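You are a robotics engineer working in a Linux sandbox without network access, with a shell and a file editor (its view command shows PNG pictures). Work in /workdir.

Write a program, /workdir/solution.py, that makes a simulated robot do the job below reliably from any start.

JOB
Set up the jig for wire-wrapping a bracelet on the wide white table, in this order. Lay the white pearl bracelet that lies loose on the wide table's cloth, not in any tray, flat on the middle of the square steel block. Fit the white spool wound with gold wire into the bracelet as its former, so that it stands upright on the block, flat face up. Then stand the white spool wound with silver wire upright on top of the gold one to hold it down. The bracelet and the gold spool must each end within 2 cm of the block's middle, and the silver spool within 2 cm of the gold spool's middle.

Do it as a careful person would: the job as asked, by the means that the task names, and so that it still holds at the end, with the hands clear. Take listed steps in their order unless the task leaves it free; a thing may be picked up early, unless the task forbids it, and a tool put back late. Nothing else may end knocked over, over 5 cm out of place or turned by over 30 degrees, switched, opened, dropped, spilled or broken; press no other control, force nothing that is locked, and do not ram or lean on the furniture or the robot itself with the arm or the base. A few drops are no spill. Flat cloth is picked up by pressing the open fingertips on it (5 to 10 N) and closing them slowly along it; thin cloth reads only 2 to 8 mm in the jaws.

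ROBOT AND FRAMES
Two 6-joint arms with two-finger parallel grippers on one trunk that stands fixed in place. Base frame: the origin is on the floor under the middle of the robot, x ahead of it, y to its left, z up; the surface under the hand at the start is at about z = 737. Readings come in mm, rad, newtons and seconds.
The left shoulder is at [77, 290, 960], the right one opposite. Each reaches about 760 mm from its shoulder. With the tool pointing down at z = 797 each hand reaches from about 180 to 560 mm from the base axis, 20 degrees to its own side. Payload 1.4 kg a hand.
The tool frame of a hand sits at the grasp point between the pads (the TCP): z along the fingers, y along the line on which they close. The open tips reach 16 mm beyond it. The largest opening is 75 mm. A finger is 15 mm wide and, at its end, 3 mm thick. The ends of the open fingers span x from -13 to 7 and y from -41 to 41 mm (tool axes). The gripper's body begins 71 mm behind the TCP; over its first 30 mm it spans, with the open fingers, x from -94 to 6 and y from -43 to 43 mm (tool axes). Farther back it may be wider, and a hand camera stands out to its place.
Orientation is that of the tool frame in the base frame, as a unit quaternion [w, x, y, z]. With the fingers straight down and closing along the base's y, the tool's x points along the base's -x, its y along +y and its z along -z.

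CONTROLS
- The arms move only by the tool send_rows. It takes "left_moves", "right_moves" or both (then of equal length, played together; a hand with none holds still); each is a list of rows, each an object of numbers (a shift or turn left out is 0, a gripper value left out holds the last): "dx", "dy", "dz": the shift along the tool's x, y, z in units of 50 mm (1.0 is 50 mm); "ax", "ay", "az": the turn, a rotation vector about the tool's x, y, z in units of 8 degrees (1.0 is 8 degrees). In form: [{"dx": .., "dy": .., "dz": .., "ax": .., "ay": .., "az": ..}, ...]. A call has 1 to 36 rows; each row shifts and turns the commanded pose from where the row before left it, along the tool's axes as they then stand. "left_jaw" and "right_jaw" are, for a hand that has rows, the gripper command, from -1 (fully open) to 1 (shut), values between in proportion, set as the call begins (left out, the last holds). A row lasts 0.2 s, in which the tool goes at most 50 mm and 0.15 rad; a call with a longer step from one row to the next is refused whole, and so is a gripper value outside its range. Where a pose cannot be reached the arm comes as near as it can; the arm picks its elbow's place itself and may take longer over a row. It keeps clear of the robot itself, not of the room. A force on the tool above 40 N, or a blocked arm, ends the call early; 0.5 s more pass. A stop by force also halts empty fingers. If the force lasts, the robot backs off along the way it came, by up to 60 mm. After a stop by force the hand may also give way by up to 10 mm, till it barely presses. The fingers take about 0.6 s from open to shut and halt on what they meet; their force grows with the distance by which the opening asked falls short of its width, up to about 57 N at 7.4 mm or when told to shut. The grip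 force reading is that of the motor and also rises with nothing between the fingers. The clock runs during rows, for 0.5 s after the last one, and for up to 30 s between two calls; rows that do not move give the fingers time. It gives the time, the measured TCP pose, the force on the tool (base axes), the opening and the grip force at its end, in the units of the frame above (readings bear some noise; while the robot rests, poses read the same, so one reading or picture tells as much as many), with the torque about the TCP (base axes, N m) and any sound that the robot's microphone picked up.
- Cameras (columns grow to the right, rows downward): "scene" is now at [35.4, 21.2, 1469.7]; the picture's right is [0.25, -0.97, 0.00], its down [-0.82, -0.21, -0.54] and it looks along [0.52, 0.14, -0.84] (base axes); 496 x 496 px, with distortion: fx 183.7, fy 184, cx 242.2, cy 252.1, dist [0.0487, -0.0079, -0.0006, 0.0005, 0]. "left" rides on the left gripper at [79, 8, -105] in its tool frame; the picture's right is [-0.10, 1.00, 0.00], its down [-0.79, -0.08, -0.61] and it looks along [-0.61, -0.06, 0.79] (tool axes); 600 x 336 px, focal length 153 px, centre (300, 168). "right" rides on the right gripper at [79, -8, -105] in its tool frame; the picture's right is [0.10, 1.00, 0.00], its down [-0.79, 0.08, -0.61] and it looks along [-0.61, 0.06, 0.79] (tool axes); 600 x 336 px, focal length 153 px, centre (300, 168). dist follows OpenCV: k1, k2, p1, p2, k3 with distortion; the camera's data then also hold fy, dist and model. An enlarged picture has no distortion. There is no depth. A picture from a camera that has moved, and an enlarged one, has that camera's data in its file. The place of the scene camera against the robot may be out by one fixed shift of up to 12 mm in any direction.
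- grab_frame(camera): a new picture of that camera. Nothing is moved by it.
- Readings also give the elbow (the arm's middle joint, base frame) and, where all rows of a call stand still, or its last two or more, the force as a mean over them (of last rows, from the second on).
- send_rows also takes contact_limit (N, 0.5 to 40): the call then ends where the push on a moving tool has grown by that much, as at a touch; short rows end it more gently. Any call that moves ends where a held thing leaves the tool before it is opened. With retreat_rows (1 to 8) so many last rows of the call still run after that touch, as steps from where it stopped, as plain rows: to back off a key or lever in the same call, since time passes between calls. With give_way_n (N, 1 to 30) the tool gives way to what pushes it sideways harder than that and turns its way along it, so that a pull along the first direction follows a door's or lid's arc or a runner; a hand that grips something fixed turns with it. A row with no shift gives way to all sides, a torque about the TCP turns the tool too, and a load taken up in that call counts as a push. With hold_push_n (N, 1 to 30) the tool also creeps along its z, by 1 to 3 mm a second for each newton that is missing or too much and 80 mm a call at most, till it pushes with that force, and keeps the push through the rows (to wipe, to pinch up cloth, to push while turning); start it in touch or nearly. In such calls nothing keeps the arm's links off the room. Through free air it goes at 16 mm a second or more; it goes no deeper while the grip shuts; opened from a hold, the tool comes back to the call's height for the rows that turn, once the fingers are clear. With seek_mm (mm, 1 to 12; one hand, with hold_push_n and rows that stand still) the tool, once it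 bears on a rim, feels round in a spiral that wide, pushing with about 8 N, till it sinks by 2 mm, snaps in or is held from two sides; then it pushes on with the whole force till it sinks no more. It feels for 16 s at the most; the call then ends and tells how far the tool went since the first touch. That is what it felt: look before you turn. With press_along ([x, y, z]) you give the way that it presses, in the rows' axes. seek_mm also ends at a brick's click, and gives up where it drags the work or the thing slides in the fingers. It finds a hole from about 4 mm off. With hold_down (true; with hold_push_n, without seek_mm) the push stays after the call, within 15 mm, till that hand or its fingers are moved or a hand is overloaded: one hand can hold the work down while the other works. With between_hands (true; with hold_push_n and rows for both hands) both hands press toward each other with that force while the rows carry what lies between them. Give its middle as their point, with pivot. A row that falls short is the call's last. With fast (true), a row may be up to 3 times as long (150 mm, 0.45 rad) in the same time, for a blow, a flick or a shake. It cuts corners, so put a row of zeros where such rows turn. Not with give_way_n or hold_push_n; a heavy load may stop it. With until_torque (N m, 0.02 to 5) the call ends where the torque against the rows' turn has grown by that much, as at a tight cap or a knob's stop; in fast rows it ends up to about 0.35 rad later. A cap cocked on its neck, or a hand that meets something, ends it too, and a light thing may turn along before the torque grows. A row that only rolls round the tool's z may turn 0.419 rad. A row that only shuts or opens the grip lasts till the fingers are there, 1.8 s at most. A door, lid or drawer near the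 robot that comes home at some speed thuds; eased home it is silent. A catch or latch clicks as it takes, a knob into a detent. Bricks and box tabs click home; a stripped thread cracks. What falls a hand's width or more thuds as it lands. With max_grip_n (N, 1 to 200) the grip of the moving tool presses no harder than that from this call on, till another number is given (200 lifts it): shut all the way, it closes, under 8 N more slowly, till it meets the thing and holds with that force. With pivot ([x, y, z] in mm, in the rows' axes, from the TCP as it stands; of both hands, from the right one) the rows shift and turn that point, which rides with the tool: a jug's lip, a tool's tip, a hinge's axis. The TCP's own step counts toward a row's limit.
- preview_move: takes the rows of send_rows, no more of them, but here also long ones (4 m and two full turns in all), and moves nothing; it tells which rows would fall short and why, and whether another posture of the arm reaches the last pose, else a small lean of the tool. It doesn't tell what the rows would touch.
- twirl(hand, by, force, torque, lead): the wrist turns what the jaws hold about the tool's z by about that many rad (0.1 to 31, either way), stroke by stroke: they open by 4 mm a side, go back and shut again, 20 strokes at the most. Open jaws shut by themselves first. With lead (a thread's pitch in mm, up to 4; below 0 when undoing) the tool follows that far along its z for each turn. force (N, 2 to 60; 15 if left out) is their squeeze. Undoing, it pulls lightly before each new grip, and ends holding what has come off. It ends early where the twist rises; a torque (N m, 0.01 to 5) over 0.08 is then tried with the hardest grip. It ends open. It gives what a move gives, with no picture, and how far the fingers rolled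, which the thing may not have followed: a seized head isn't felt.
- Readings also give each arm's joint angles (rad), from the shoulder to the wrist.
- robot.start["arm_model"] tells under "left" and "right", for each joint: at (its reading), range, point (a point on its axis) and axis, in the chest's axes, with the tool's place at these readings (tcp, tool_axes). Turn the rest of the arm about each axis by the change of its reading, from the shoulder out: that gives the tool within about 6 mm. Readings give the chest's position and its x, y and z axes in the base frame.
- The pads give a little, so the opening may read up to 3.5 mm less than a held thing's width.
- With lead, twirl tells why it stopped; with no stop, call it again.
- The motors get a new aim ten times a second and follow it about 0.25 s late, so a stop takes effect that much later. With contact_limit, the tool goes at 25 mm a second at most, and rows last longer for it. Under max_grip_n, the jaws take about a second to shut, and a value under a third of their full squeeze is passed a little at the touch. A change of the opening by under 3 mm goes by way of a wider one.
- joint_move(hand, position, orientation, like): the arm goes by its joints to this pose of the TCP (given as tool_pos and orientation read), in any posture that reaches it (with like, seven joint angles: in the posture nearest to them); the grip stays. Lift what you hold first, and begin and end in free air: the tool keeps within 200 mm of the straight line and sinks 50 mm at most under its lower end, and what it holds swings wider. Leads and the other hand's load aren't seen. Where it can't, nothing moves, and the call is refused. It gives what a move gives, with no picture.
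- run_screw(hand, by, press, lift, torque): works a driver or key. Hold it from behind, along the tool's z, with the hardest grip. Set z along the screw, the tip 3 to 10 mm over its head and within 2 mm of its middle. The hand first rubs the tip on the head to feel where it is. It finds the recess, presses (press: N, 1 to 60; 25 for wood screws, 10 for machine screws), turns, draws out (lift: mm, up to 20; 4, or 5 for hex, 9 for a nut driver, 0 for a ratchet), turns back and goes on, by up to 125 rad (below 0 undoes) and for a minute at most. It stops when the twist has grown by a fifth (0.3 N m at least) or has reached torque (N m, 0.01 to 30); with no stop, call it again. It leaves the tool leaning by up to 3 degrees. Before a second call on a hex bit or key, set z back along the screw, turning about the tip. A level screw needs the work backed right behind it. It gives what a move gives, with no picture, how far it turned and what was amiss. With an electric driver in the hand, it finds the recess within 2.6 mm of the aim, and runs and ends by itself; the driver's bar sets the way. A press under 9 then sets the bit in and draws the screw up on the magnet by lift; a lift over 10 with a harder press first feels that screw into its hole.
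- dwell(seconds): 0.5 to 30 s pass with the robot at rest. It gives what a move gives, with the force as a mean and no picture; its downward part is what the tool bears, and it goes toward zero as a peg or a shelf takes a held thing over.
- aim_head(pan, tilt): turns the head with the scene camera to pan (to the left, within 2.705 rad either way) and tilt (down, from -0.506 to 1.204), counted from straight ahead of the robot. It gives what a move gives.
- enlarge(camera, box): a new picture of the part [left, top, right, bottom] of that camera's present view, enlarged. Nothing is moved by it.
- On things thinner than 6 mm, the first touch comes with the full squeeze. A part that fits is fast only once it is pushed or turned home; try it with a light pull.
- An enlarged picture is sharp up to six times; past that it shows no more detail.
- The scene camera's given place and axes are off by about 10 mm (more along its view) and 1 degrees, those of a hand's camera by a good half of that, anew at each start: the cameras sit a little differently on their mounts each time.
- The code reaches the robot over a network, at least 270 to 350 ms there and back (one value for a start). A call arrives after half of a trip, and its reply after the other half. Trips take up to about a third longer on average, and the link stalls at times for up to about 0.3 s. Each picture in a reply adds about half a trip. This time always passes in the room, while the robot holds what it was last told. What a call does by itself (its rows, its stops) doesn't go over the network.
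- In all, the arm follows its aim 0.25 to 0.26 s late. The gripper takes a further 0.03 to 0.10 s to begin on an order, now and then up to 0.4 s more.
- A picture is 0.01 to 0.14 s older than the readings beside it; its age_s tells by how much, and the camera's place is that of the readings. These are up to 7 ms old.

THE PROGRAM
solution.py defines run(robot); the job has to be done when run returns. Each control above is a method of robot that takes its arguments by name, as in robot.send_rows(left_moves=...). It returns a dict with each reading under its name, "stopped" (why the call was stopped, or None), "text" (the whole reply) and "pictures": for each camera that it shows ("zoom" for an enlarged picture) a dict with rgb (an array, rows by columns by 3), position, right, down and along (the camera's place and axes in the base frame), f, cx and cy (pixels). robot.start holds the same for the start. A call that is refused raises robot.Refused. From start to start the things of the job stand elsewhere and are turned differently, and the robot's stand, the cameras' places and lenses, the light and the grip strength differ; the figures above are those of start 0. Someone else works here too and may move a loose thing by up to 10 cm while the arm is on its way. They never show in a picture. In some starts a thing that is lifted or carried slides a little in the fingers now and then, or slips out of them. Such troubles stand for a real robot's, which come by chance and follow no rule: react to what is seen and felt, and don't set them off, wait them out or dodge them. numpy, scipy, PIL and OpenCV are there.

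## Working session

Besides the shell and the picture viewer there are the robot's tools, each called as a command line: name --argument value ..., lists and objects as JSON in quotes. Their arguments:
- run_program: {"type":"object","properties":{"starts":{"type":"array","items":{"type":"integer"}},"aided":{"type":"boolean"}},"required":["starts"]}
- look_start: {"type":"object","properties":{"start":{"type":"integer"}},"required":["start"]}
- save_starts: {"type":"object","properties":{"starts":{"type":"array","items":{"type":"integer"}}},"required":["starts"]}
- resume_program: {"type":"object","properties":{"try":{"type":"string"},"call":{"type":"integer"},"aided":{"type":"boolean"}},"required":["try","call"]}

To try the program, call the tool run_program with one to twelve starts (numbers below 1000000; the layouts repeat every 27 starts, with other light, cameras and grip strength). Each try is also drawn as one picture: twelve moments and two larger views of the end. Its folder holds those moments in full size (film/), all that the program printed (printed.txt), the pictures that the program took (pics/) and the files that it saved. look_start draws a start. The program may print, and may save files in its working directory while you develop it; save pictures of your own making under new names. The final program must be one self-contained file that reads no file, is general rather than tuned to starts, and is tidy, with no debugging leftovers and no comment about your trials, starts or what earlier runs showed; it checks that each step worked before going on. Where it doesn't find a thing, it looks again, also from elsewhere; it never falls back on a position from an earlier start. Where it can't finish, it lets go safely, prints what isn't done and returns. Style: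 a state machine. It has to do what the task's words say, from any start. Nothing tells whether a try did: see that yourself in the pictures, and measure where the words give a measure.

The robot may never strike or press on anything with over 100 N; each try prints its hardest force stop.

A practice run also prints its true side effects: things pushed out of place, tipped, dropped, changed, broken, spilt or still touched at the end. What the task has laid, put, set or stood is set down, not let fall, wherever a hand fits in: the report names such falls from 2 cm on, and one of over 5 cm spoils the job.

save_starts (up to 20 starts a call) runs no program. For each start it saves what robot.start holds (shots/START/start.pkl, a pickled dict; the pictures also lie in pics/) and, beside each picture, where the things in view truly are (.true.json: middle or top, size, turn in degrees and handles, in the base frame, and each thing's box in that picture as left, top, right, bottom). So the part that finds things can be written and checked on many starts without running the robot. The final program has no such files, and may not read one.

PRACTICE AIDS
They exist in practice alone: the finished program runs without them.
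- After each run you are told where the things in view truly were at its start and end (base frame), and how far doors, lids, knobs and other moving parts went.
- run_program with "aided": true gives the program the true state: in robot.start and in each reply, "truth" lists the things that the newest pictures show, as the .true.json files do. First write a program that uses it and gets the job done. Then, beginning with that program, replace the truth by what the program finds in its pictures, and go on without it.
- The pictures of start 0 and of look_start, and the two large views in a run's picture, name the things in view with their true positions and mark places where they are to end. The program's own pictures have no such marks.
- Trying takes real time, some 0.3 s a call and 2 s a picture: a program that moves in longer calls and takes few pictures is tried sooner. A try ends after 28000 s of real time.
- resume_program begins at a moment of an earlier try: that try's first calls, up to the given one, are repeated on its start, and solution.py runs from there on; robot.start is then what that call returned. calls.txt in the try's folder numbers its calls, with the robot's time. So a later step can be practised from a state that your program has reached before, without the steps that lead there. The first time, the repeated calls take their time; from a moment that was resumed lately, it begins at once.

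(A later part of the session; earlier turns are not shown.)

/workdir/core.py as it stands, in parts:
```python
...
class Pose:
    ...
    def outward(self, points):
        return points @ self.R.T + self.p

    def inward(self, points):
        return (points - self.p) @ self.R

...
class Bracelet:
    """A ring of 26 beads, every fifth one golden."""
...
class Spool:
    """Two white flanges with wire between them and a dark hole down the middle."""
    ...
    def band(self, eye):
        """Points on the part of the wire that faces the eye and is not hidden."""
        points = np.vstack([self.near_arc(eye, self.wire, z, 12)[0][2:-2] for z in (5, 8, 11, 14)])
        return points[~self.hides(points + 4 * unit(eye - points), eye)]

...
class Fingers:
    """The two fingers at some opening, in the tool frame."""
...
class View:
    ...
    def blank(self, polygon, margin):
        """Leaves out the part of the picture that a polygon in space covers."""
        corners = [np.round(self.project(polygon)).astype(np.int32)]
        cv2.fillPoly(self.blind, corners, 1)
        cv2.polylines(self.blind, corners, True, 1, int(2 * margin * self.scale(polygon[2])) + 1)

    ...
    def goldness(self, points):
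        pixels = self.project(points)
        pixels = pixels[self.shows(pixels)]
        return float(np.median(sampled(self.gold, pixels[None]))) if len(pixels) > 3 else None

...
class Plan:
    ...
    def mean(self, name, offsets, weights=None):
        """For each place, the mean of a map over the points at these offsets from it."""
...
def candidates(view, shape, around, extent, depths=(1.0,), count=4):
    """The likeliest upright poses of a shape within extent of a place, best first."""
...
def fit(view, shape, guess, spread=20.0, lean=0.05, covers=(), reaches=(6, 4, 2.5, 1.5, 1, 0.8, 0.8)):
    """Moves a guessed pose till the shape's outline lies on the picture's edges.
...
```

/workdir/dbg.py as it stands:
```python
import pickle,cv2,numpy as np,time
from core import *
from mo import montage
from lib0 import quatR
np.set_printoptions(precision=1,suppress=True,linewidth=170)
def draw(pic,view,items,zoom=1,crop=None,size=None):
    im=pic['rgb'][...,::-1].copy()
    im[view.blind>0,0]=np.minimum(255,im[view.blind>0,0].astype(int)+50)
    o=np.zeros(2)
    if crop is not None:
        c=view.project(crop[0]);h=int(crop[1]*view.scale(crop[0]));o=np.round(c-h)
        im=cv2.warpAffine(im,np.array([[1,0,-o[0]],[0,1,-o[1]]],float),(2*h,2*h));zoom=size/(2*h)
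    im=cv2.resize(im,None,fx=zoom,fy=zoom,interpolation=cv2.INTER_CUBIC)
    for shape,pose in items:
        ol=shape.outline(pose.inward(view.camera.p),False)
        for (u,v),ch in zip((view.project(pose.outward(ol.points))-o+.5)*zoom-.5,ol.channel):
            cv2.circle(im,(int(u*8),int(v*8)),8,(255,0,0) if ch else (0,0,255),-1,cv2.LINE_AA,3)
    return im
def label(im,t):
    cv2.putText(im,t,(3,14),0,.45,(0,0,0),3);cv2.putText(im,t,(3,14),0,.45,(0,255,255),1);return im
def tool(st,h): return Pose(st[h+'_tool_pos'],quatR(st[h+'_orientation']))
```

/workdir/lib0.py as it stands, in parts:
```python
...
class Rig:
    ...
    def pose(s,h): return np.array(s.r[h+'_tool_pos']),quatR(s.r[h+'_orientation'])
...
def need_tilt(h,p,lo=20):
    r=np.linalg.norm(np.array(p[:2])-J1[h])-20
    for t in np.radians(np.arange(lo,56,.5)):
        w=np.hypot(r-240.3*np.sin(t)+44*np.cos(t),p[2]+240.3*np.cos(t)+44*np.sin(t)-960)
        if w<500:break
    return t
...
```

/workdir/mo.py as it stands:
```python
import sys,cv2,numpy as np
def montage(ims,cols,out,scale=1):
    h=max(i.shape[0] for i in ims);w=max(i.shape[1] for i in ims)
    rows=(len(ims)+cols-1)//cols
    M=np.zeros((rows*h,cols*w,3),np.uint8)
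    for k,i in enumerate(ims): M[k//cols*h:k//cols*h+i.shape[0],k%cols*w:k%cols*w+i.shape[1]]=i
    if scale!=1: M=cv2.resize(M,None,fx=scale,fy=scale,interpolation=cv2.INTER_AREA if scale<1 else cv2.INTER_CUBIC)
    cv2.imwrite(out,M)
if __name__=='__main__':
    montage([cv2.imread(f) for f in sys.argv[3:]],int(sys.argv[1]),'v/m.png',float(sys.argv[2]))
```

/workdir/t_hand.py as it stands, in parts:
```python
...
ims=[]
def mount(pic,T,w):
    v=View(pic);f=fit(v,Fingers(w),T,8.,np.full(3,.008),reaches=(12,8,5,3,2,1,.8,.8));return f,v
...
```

View /workdir/v/m.png

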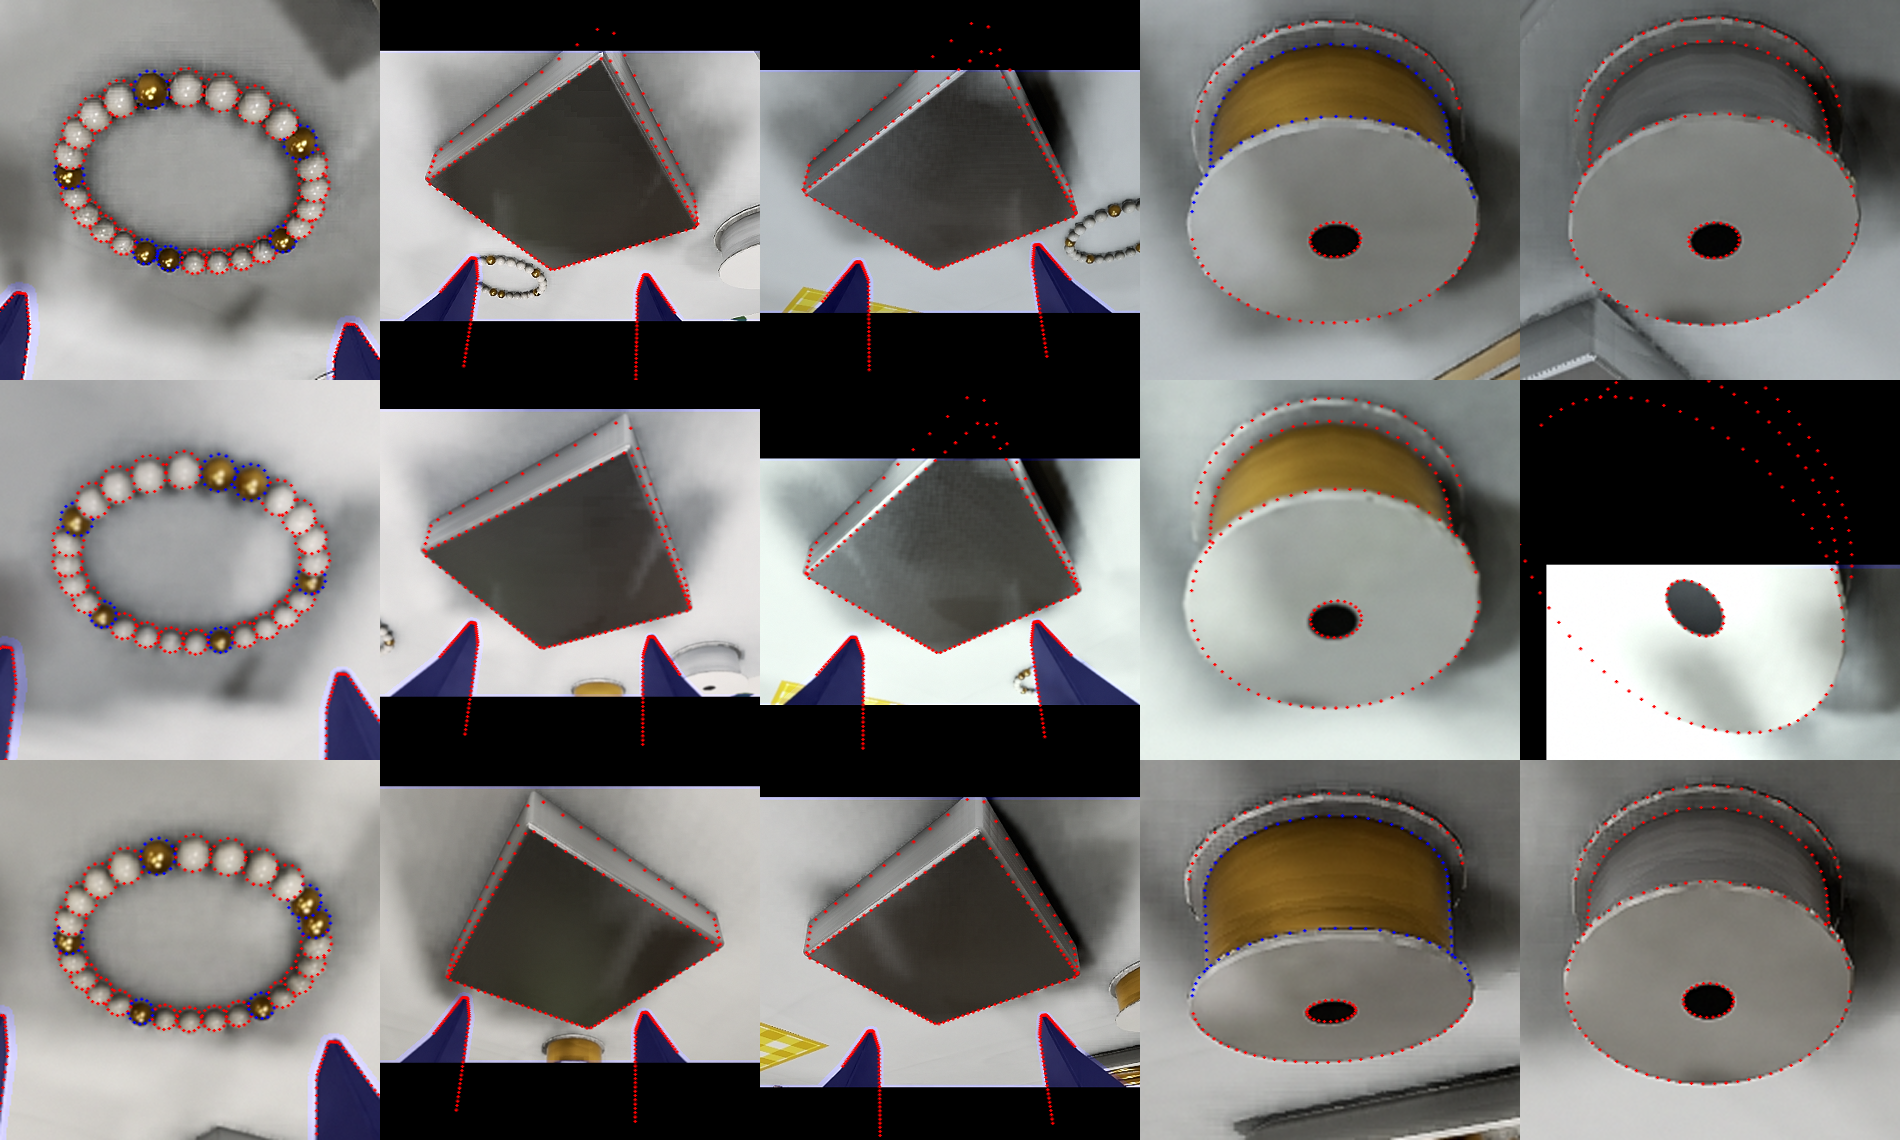

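```bash
cd /workdir; cat > t_mount.py <<'E'
from dbg import *
from t_hand import mount
res=[];ims=[]
for s in range(27):
    d=pickle.load(open(f'shots/{s}/start.pkl','rb'))
    for h in ('left','right'):
        pic=d['pictures'][h];T=tool(d,h);f,v=mount(pic,T,d[h+'_grip_width'])
        m=T.inward(f.pose.p)
        if f.quality>.55: res.append(np.r_[m,(f.pose.p-T.p)@v.camera.R])
        if h=='left' and s in(0,4,8,17): ims.append(label(draw(pic,v,[(Fingers(75),f.pose)],1.5),str(m)))
res=np.array(res);print(len(res),res.mean(0),res.std(0),np.abs(res).max(0))
montage(ims,2,'v/m.png')
E
python3 t_mount.py
cat > t_dims.py <<'E'
from dbg import *
import core
from t_hand import mount
# residual per outline part, at the fitted pose
data=[]
for s in (0,4,8,17,33,40):
    L=pickle.load(open(f'runs/006_start{s}/log.pkl','rb'))
    for e in L:
        if 'cam' not in e or e['tag']!='look45':continue
        h=e['cam'];pic=e['r']['pictures']['zoom'];T=tool(e['state'],h);w=e['state'][h+'_grip_width']
        fm,v=mount(pic,T,w)
        for c in Fingers(w).both: v.blank(fm.pose.outward(c),1.5)
        n,c=e['thing']
        if n=='block':continue
        sh={'ring':Bracelet(),'spool':Spool(False)}[n];c=np.array([c[0],c[1],745.])
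        fs=[]
        for k in candidates(v,sh,c,35,(.88,.94,1,1.06,1.12)):
            for q in ([Spool(True),Spool(False)] if n=='spool' else [sh]): fs.append((fit(v,q,k,15,.06),q))
        if not fs: continue
        f,sh=max(fs,key=lambda f:f[0].quality)
        if f.quality<.25:continue
        if n=='spool':
            sh=Spool((v.goldness(f.pose.outward(sh.band(f.pose.inward(v.camera.p)))) or 0)>.4)
        data.append((s,n,v,sh,f.pose))
pickle.dump(data,open('dims.pkl','wb'))
from scipy.optimize import minimize
def Q(n):
    return np.mean([fit(v,sh,p,15,.06,reaches=(1.5,1,.8,.8)).quality for s,m,v,sh,p in data if m==n])
for it in range(2):
  for name,vals in (('wire',(24,24.3,24.6,24.9,25.2,25.5)),('flange',(1.2,1.4,1.6,1.8,2,2.2)),('hole',(4.5,4.7,4.9,5.1)),('radius',(27.3,27.6,27.9,28.2,28.5,28.8))):
    q=[]
    for x in vals: setattr(Spool,name,x);q.append(Q('spool'))
    setattr(Spool,name,vals[int(np.argmax(q))]);print(name,vals,np.round(np.array(q)*1000))
for b in (3.3,3.5,3.6,3.7,3.8,3.9,4.0):
    Bracelet.bead=b;print(b,round(Q('ring'),3))
E
python3 t_dims.py
```

```text
51 [-1.5 -1.1 -4.4 -1.3  3.9 -2.5] [4.8 3.3 6.9 3.3 2.9 7.9] [13.9 10.4 18.   9.8  9.6 20.1]
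wire (24, 24.3, 24.6, 24.9, 25.2, 25.5) [511. 530. 529. 499. 461. 440.]
flange (1.2, 1.4, 1.6, 1.8, 2, 2.2) [495. 508. 522. 530. 531. 530.]
hole (4.5, 4.7, 4.9, 5.1) [566. 569. 546. 517.]
radius (27.3, 27.6, 27.9, 28.2, 28.5, 28.8) [534. 564. 569. 560. 541. 528.]
wire (24, 24.3, 24.6, 24.9, 25.2, 25.5) [547. 569. 574. 552. 514. 489.]
flange (1.2, 1.4, 1.6, 1.8, 2, 2.2) [480. 507. 534. 557. 574. 584.]
hole (4.5, 4.7, 4.9, 5.1) [581. 584. 559. 527.]
radius (27.3, 27.6, 27.9, 28.2, 28.5, 28.8) [523. 564. 584. 582. 571. 552.]
3.3 0.463
3.5 0.434
3.6 0.417
3.7 0.387
3.8 0.355
3.9 0.33
4.0 0.311
```

View /workdir/v/m.png

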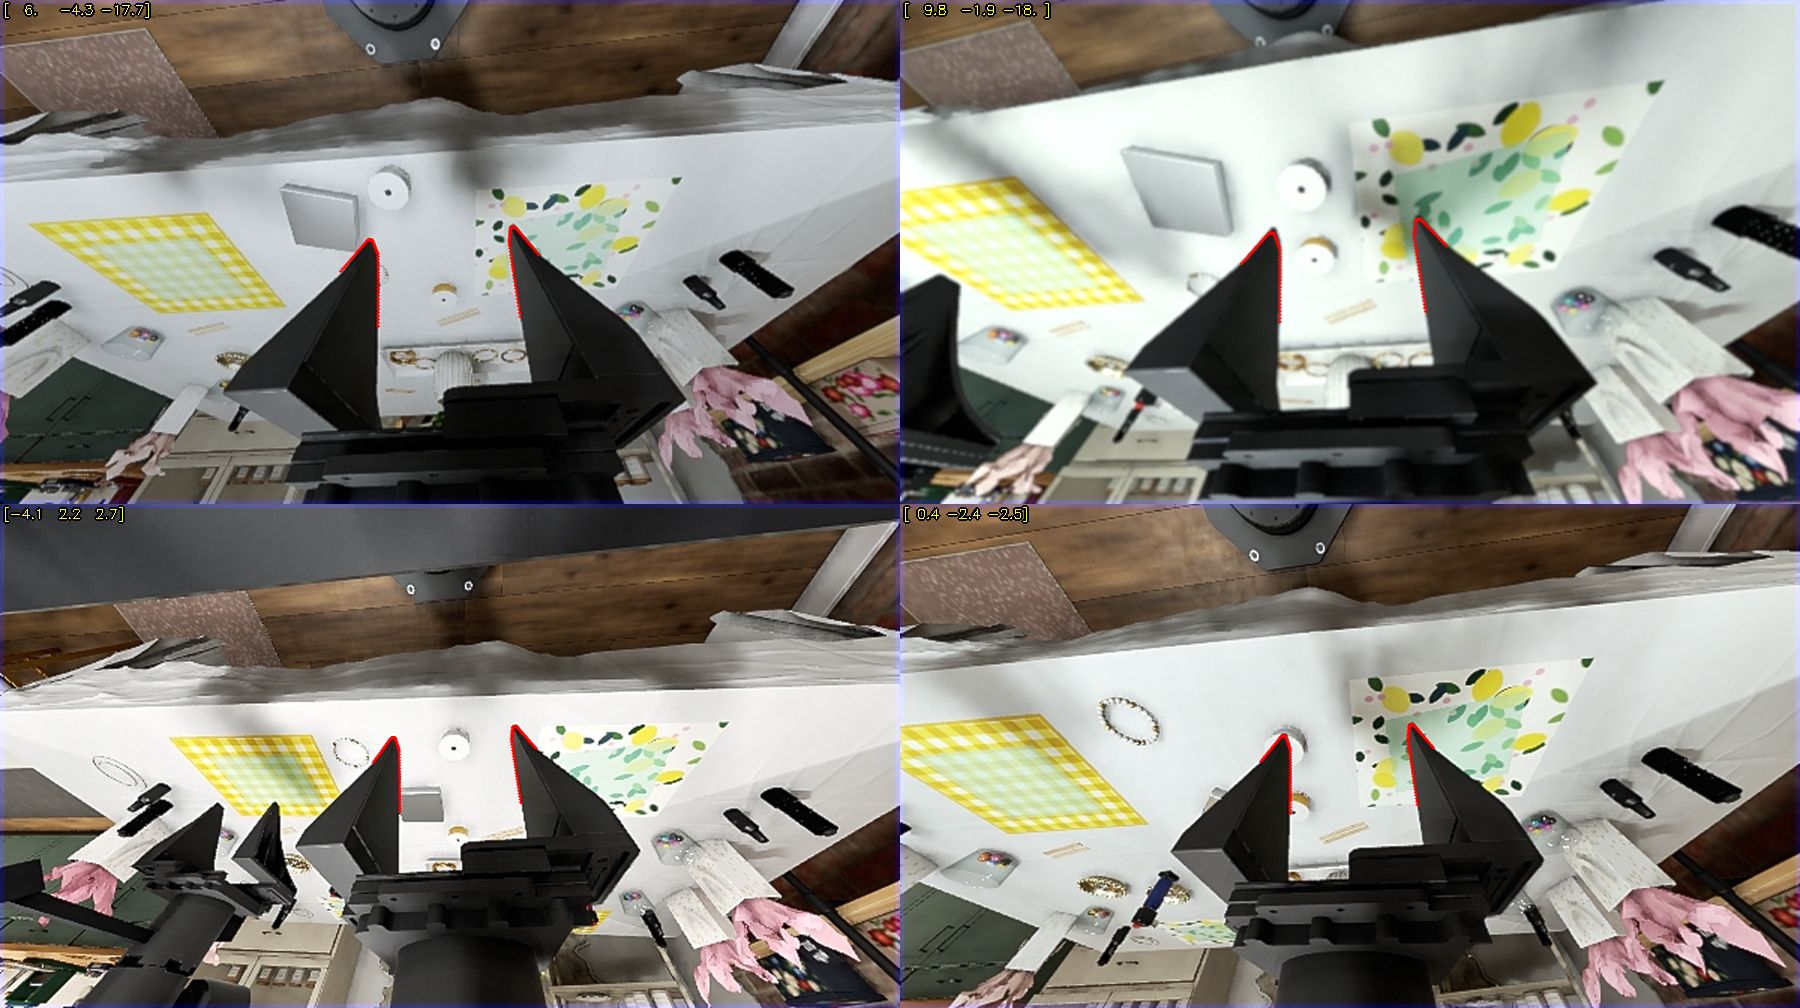

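```bash
cd /workdir; cat > t_tilt.py <<'E'
import json,pickle,numpy as np
from lib0 import need_tilt
for s in range(27):
    th={}
    for c in ['scene','left','right']:
        for t in json.load(open(f'shots/{s}/pics/000_{c}.true.json'))['things']: th[(t['name'],tuple(t['centre']))]=t
    g=lambda n:sorted(np.array(k[1]).tolist() for k in th if k[0]==n)
    b=g('steel bench block')[0];o=f'{s:2d}'
    N=lambda h,p,z:round(np.degrees(need_tilt(h,[p[0],p[1],z],0)))
    o+=f" block L{N('left',b,830)} R{N('right',b,830)}"
    for n,p in [('ring',g('pearl bracelet')[0])]+[('sp',p) for p in g('wire spool')]:
        o+=f" | {n} L{N('left',p,790)} R{N('right',p,790)}"
    print(o)
L=pickle.load(open('runs/004_start1/log.pkl','rb'));print([l for l in L[2]['r']['text'].split('\n') if ':' not in l[:22] or 'short' in l or 'reach' in l],L[2]['r'].keys())
E
python3 t_tilt.py
```

```text
 0 block L12 R0 | ring L29 R17 | sp L0 R0 | sp L26 R49
 1 block L33 R36 | ring L42 R11 | sp L0 R34 | sp L21 R56
 2 block L0 R18 | ring L34 R16 | sp L0 R0 | sp L2 R56
 3 block L32 R34 | ring L24 R0 | sp L0 R0 | sp L0 R27
 4 block L4 R0 | ring L43 R12 | sp L0 R12 | sp L3 R27
 5 block L15 R30 | ring L0 R0 | sp L0 R20 | sp L34 R47
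 6 block L34 R22 | ring L20 R0 | sp L0 R28 | sp L29 R56
 7 block L48 R32 | ring L32 R0 | sp L0 R21 | sp L11 R54
 8 block L34 R28 | ring L25 R0 | sp L0 R7 | sp L50 R56
 9 block L47 R34 | ring L15 R0 | sp L0 R14 | sp L3 R46
10 block L26 R28 | ring L14 R0 | sp L0 R10 | sp L0 R36
11 block L22 R26 | ring L10 R0 | sp L0 R13 | sp L11 R44
12 block L8 R16 | ring L50 R16 | sp L0 R34 | sp L40 R44
13 block L24 R31 | ring L20 R0 | sp L0 R0 | sp L0 R23
14 block L24 R8 | ring L56 R15 | sp L0 R0 | sp L16 R32
15 block L34 R34 | ring L24 R0 | sp L0 R0 | sp L2 R39
16 block L6 R0 | ring L46 R14 | sp L0 R40 | sp L18 R20
17 block L50 R30 | ring L22 R0 | sp L0 R18 | sp L30 R40
18 block L18 R4 | ring L56 R22 | sp L1 R28 | sp L38 R46
19 block L0 R0 | ring L50 R12 | sp L0 R28 | sp L24 R27
20 block L30 R30 | ring L0 R0 | sp L0 R18 | sp L0 R48
21 block L48 R20 | ring L27 R0 | sp L4 R0 | sp L18 R24
22 block L6 R2 | ring L30 R0 | sp L0 R12 | sp L26 R31
23 block L34 R25 | ring L16 R0 | sp L0 R30 | sp L26 R56
24 block L44 R18 | ring L29 R0 | sp L2 R32 | sp L31 R42
25 block L14 R4 | ring L56 R22 | sp L2 R30 | sp L30 R42
26 block L29 R22 | ring L10 R0 | sp L0 R5 | sp L22 R56
['left hand out of reach, approached as far as the arm can: row 10 (row 10: joint 4 at its end (1 is at the shoulder); short by 26.0 mm and 0.0 rad)', "left joints allow a turn about the tool's z of: [0.175, -1.571]"] dict_keys(['stopped', 'text', 't', 'left_tool_pos', 'left_orientation', 'left_force', 'left_torque', 'left_grip_width', 'left_gripper_force', 'left_joint angles', 'left_elbow', 'left hand out of reach, approached as far as the arm can', 'right_tool_pos', 'right_orientation', 'right_force', 'right_torque', 'right_grip_width', 'right_gripper_force', 'right_joint angles', 'right_elbow', "left joints allow a turn about the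 tool's z of", 'chest position', 'chest axes', 'head pan, tilt', 'pictures'])
```

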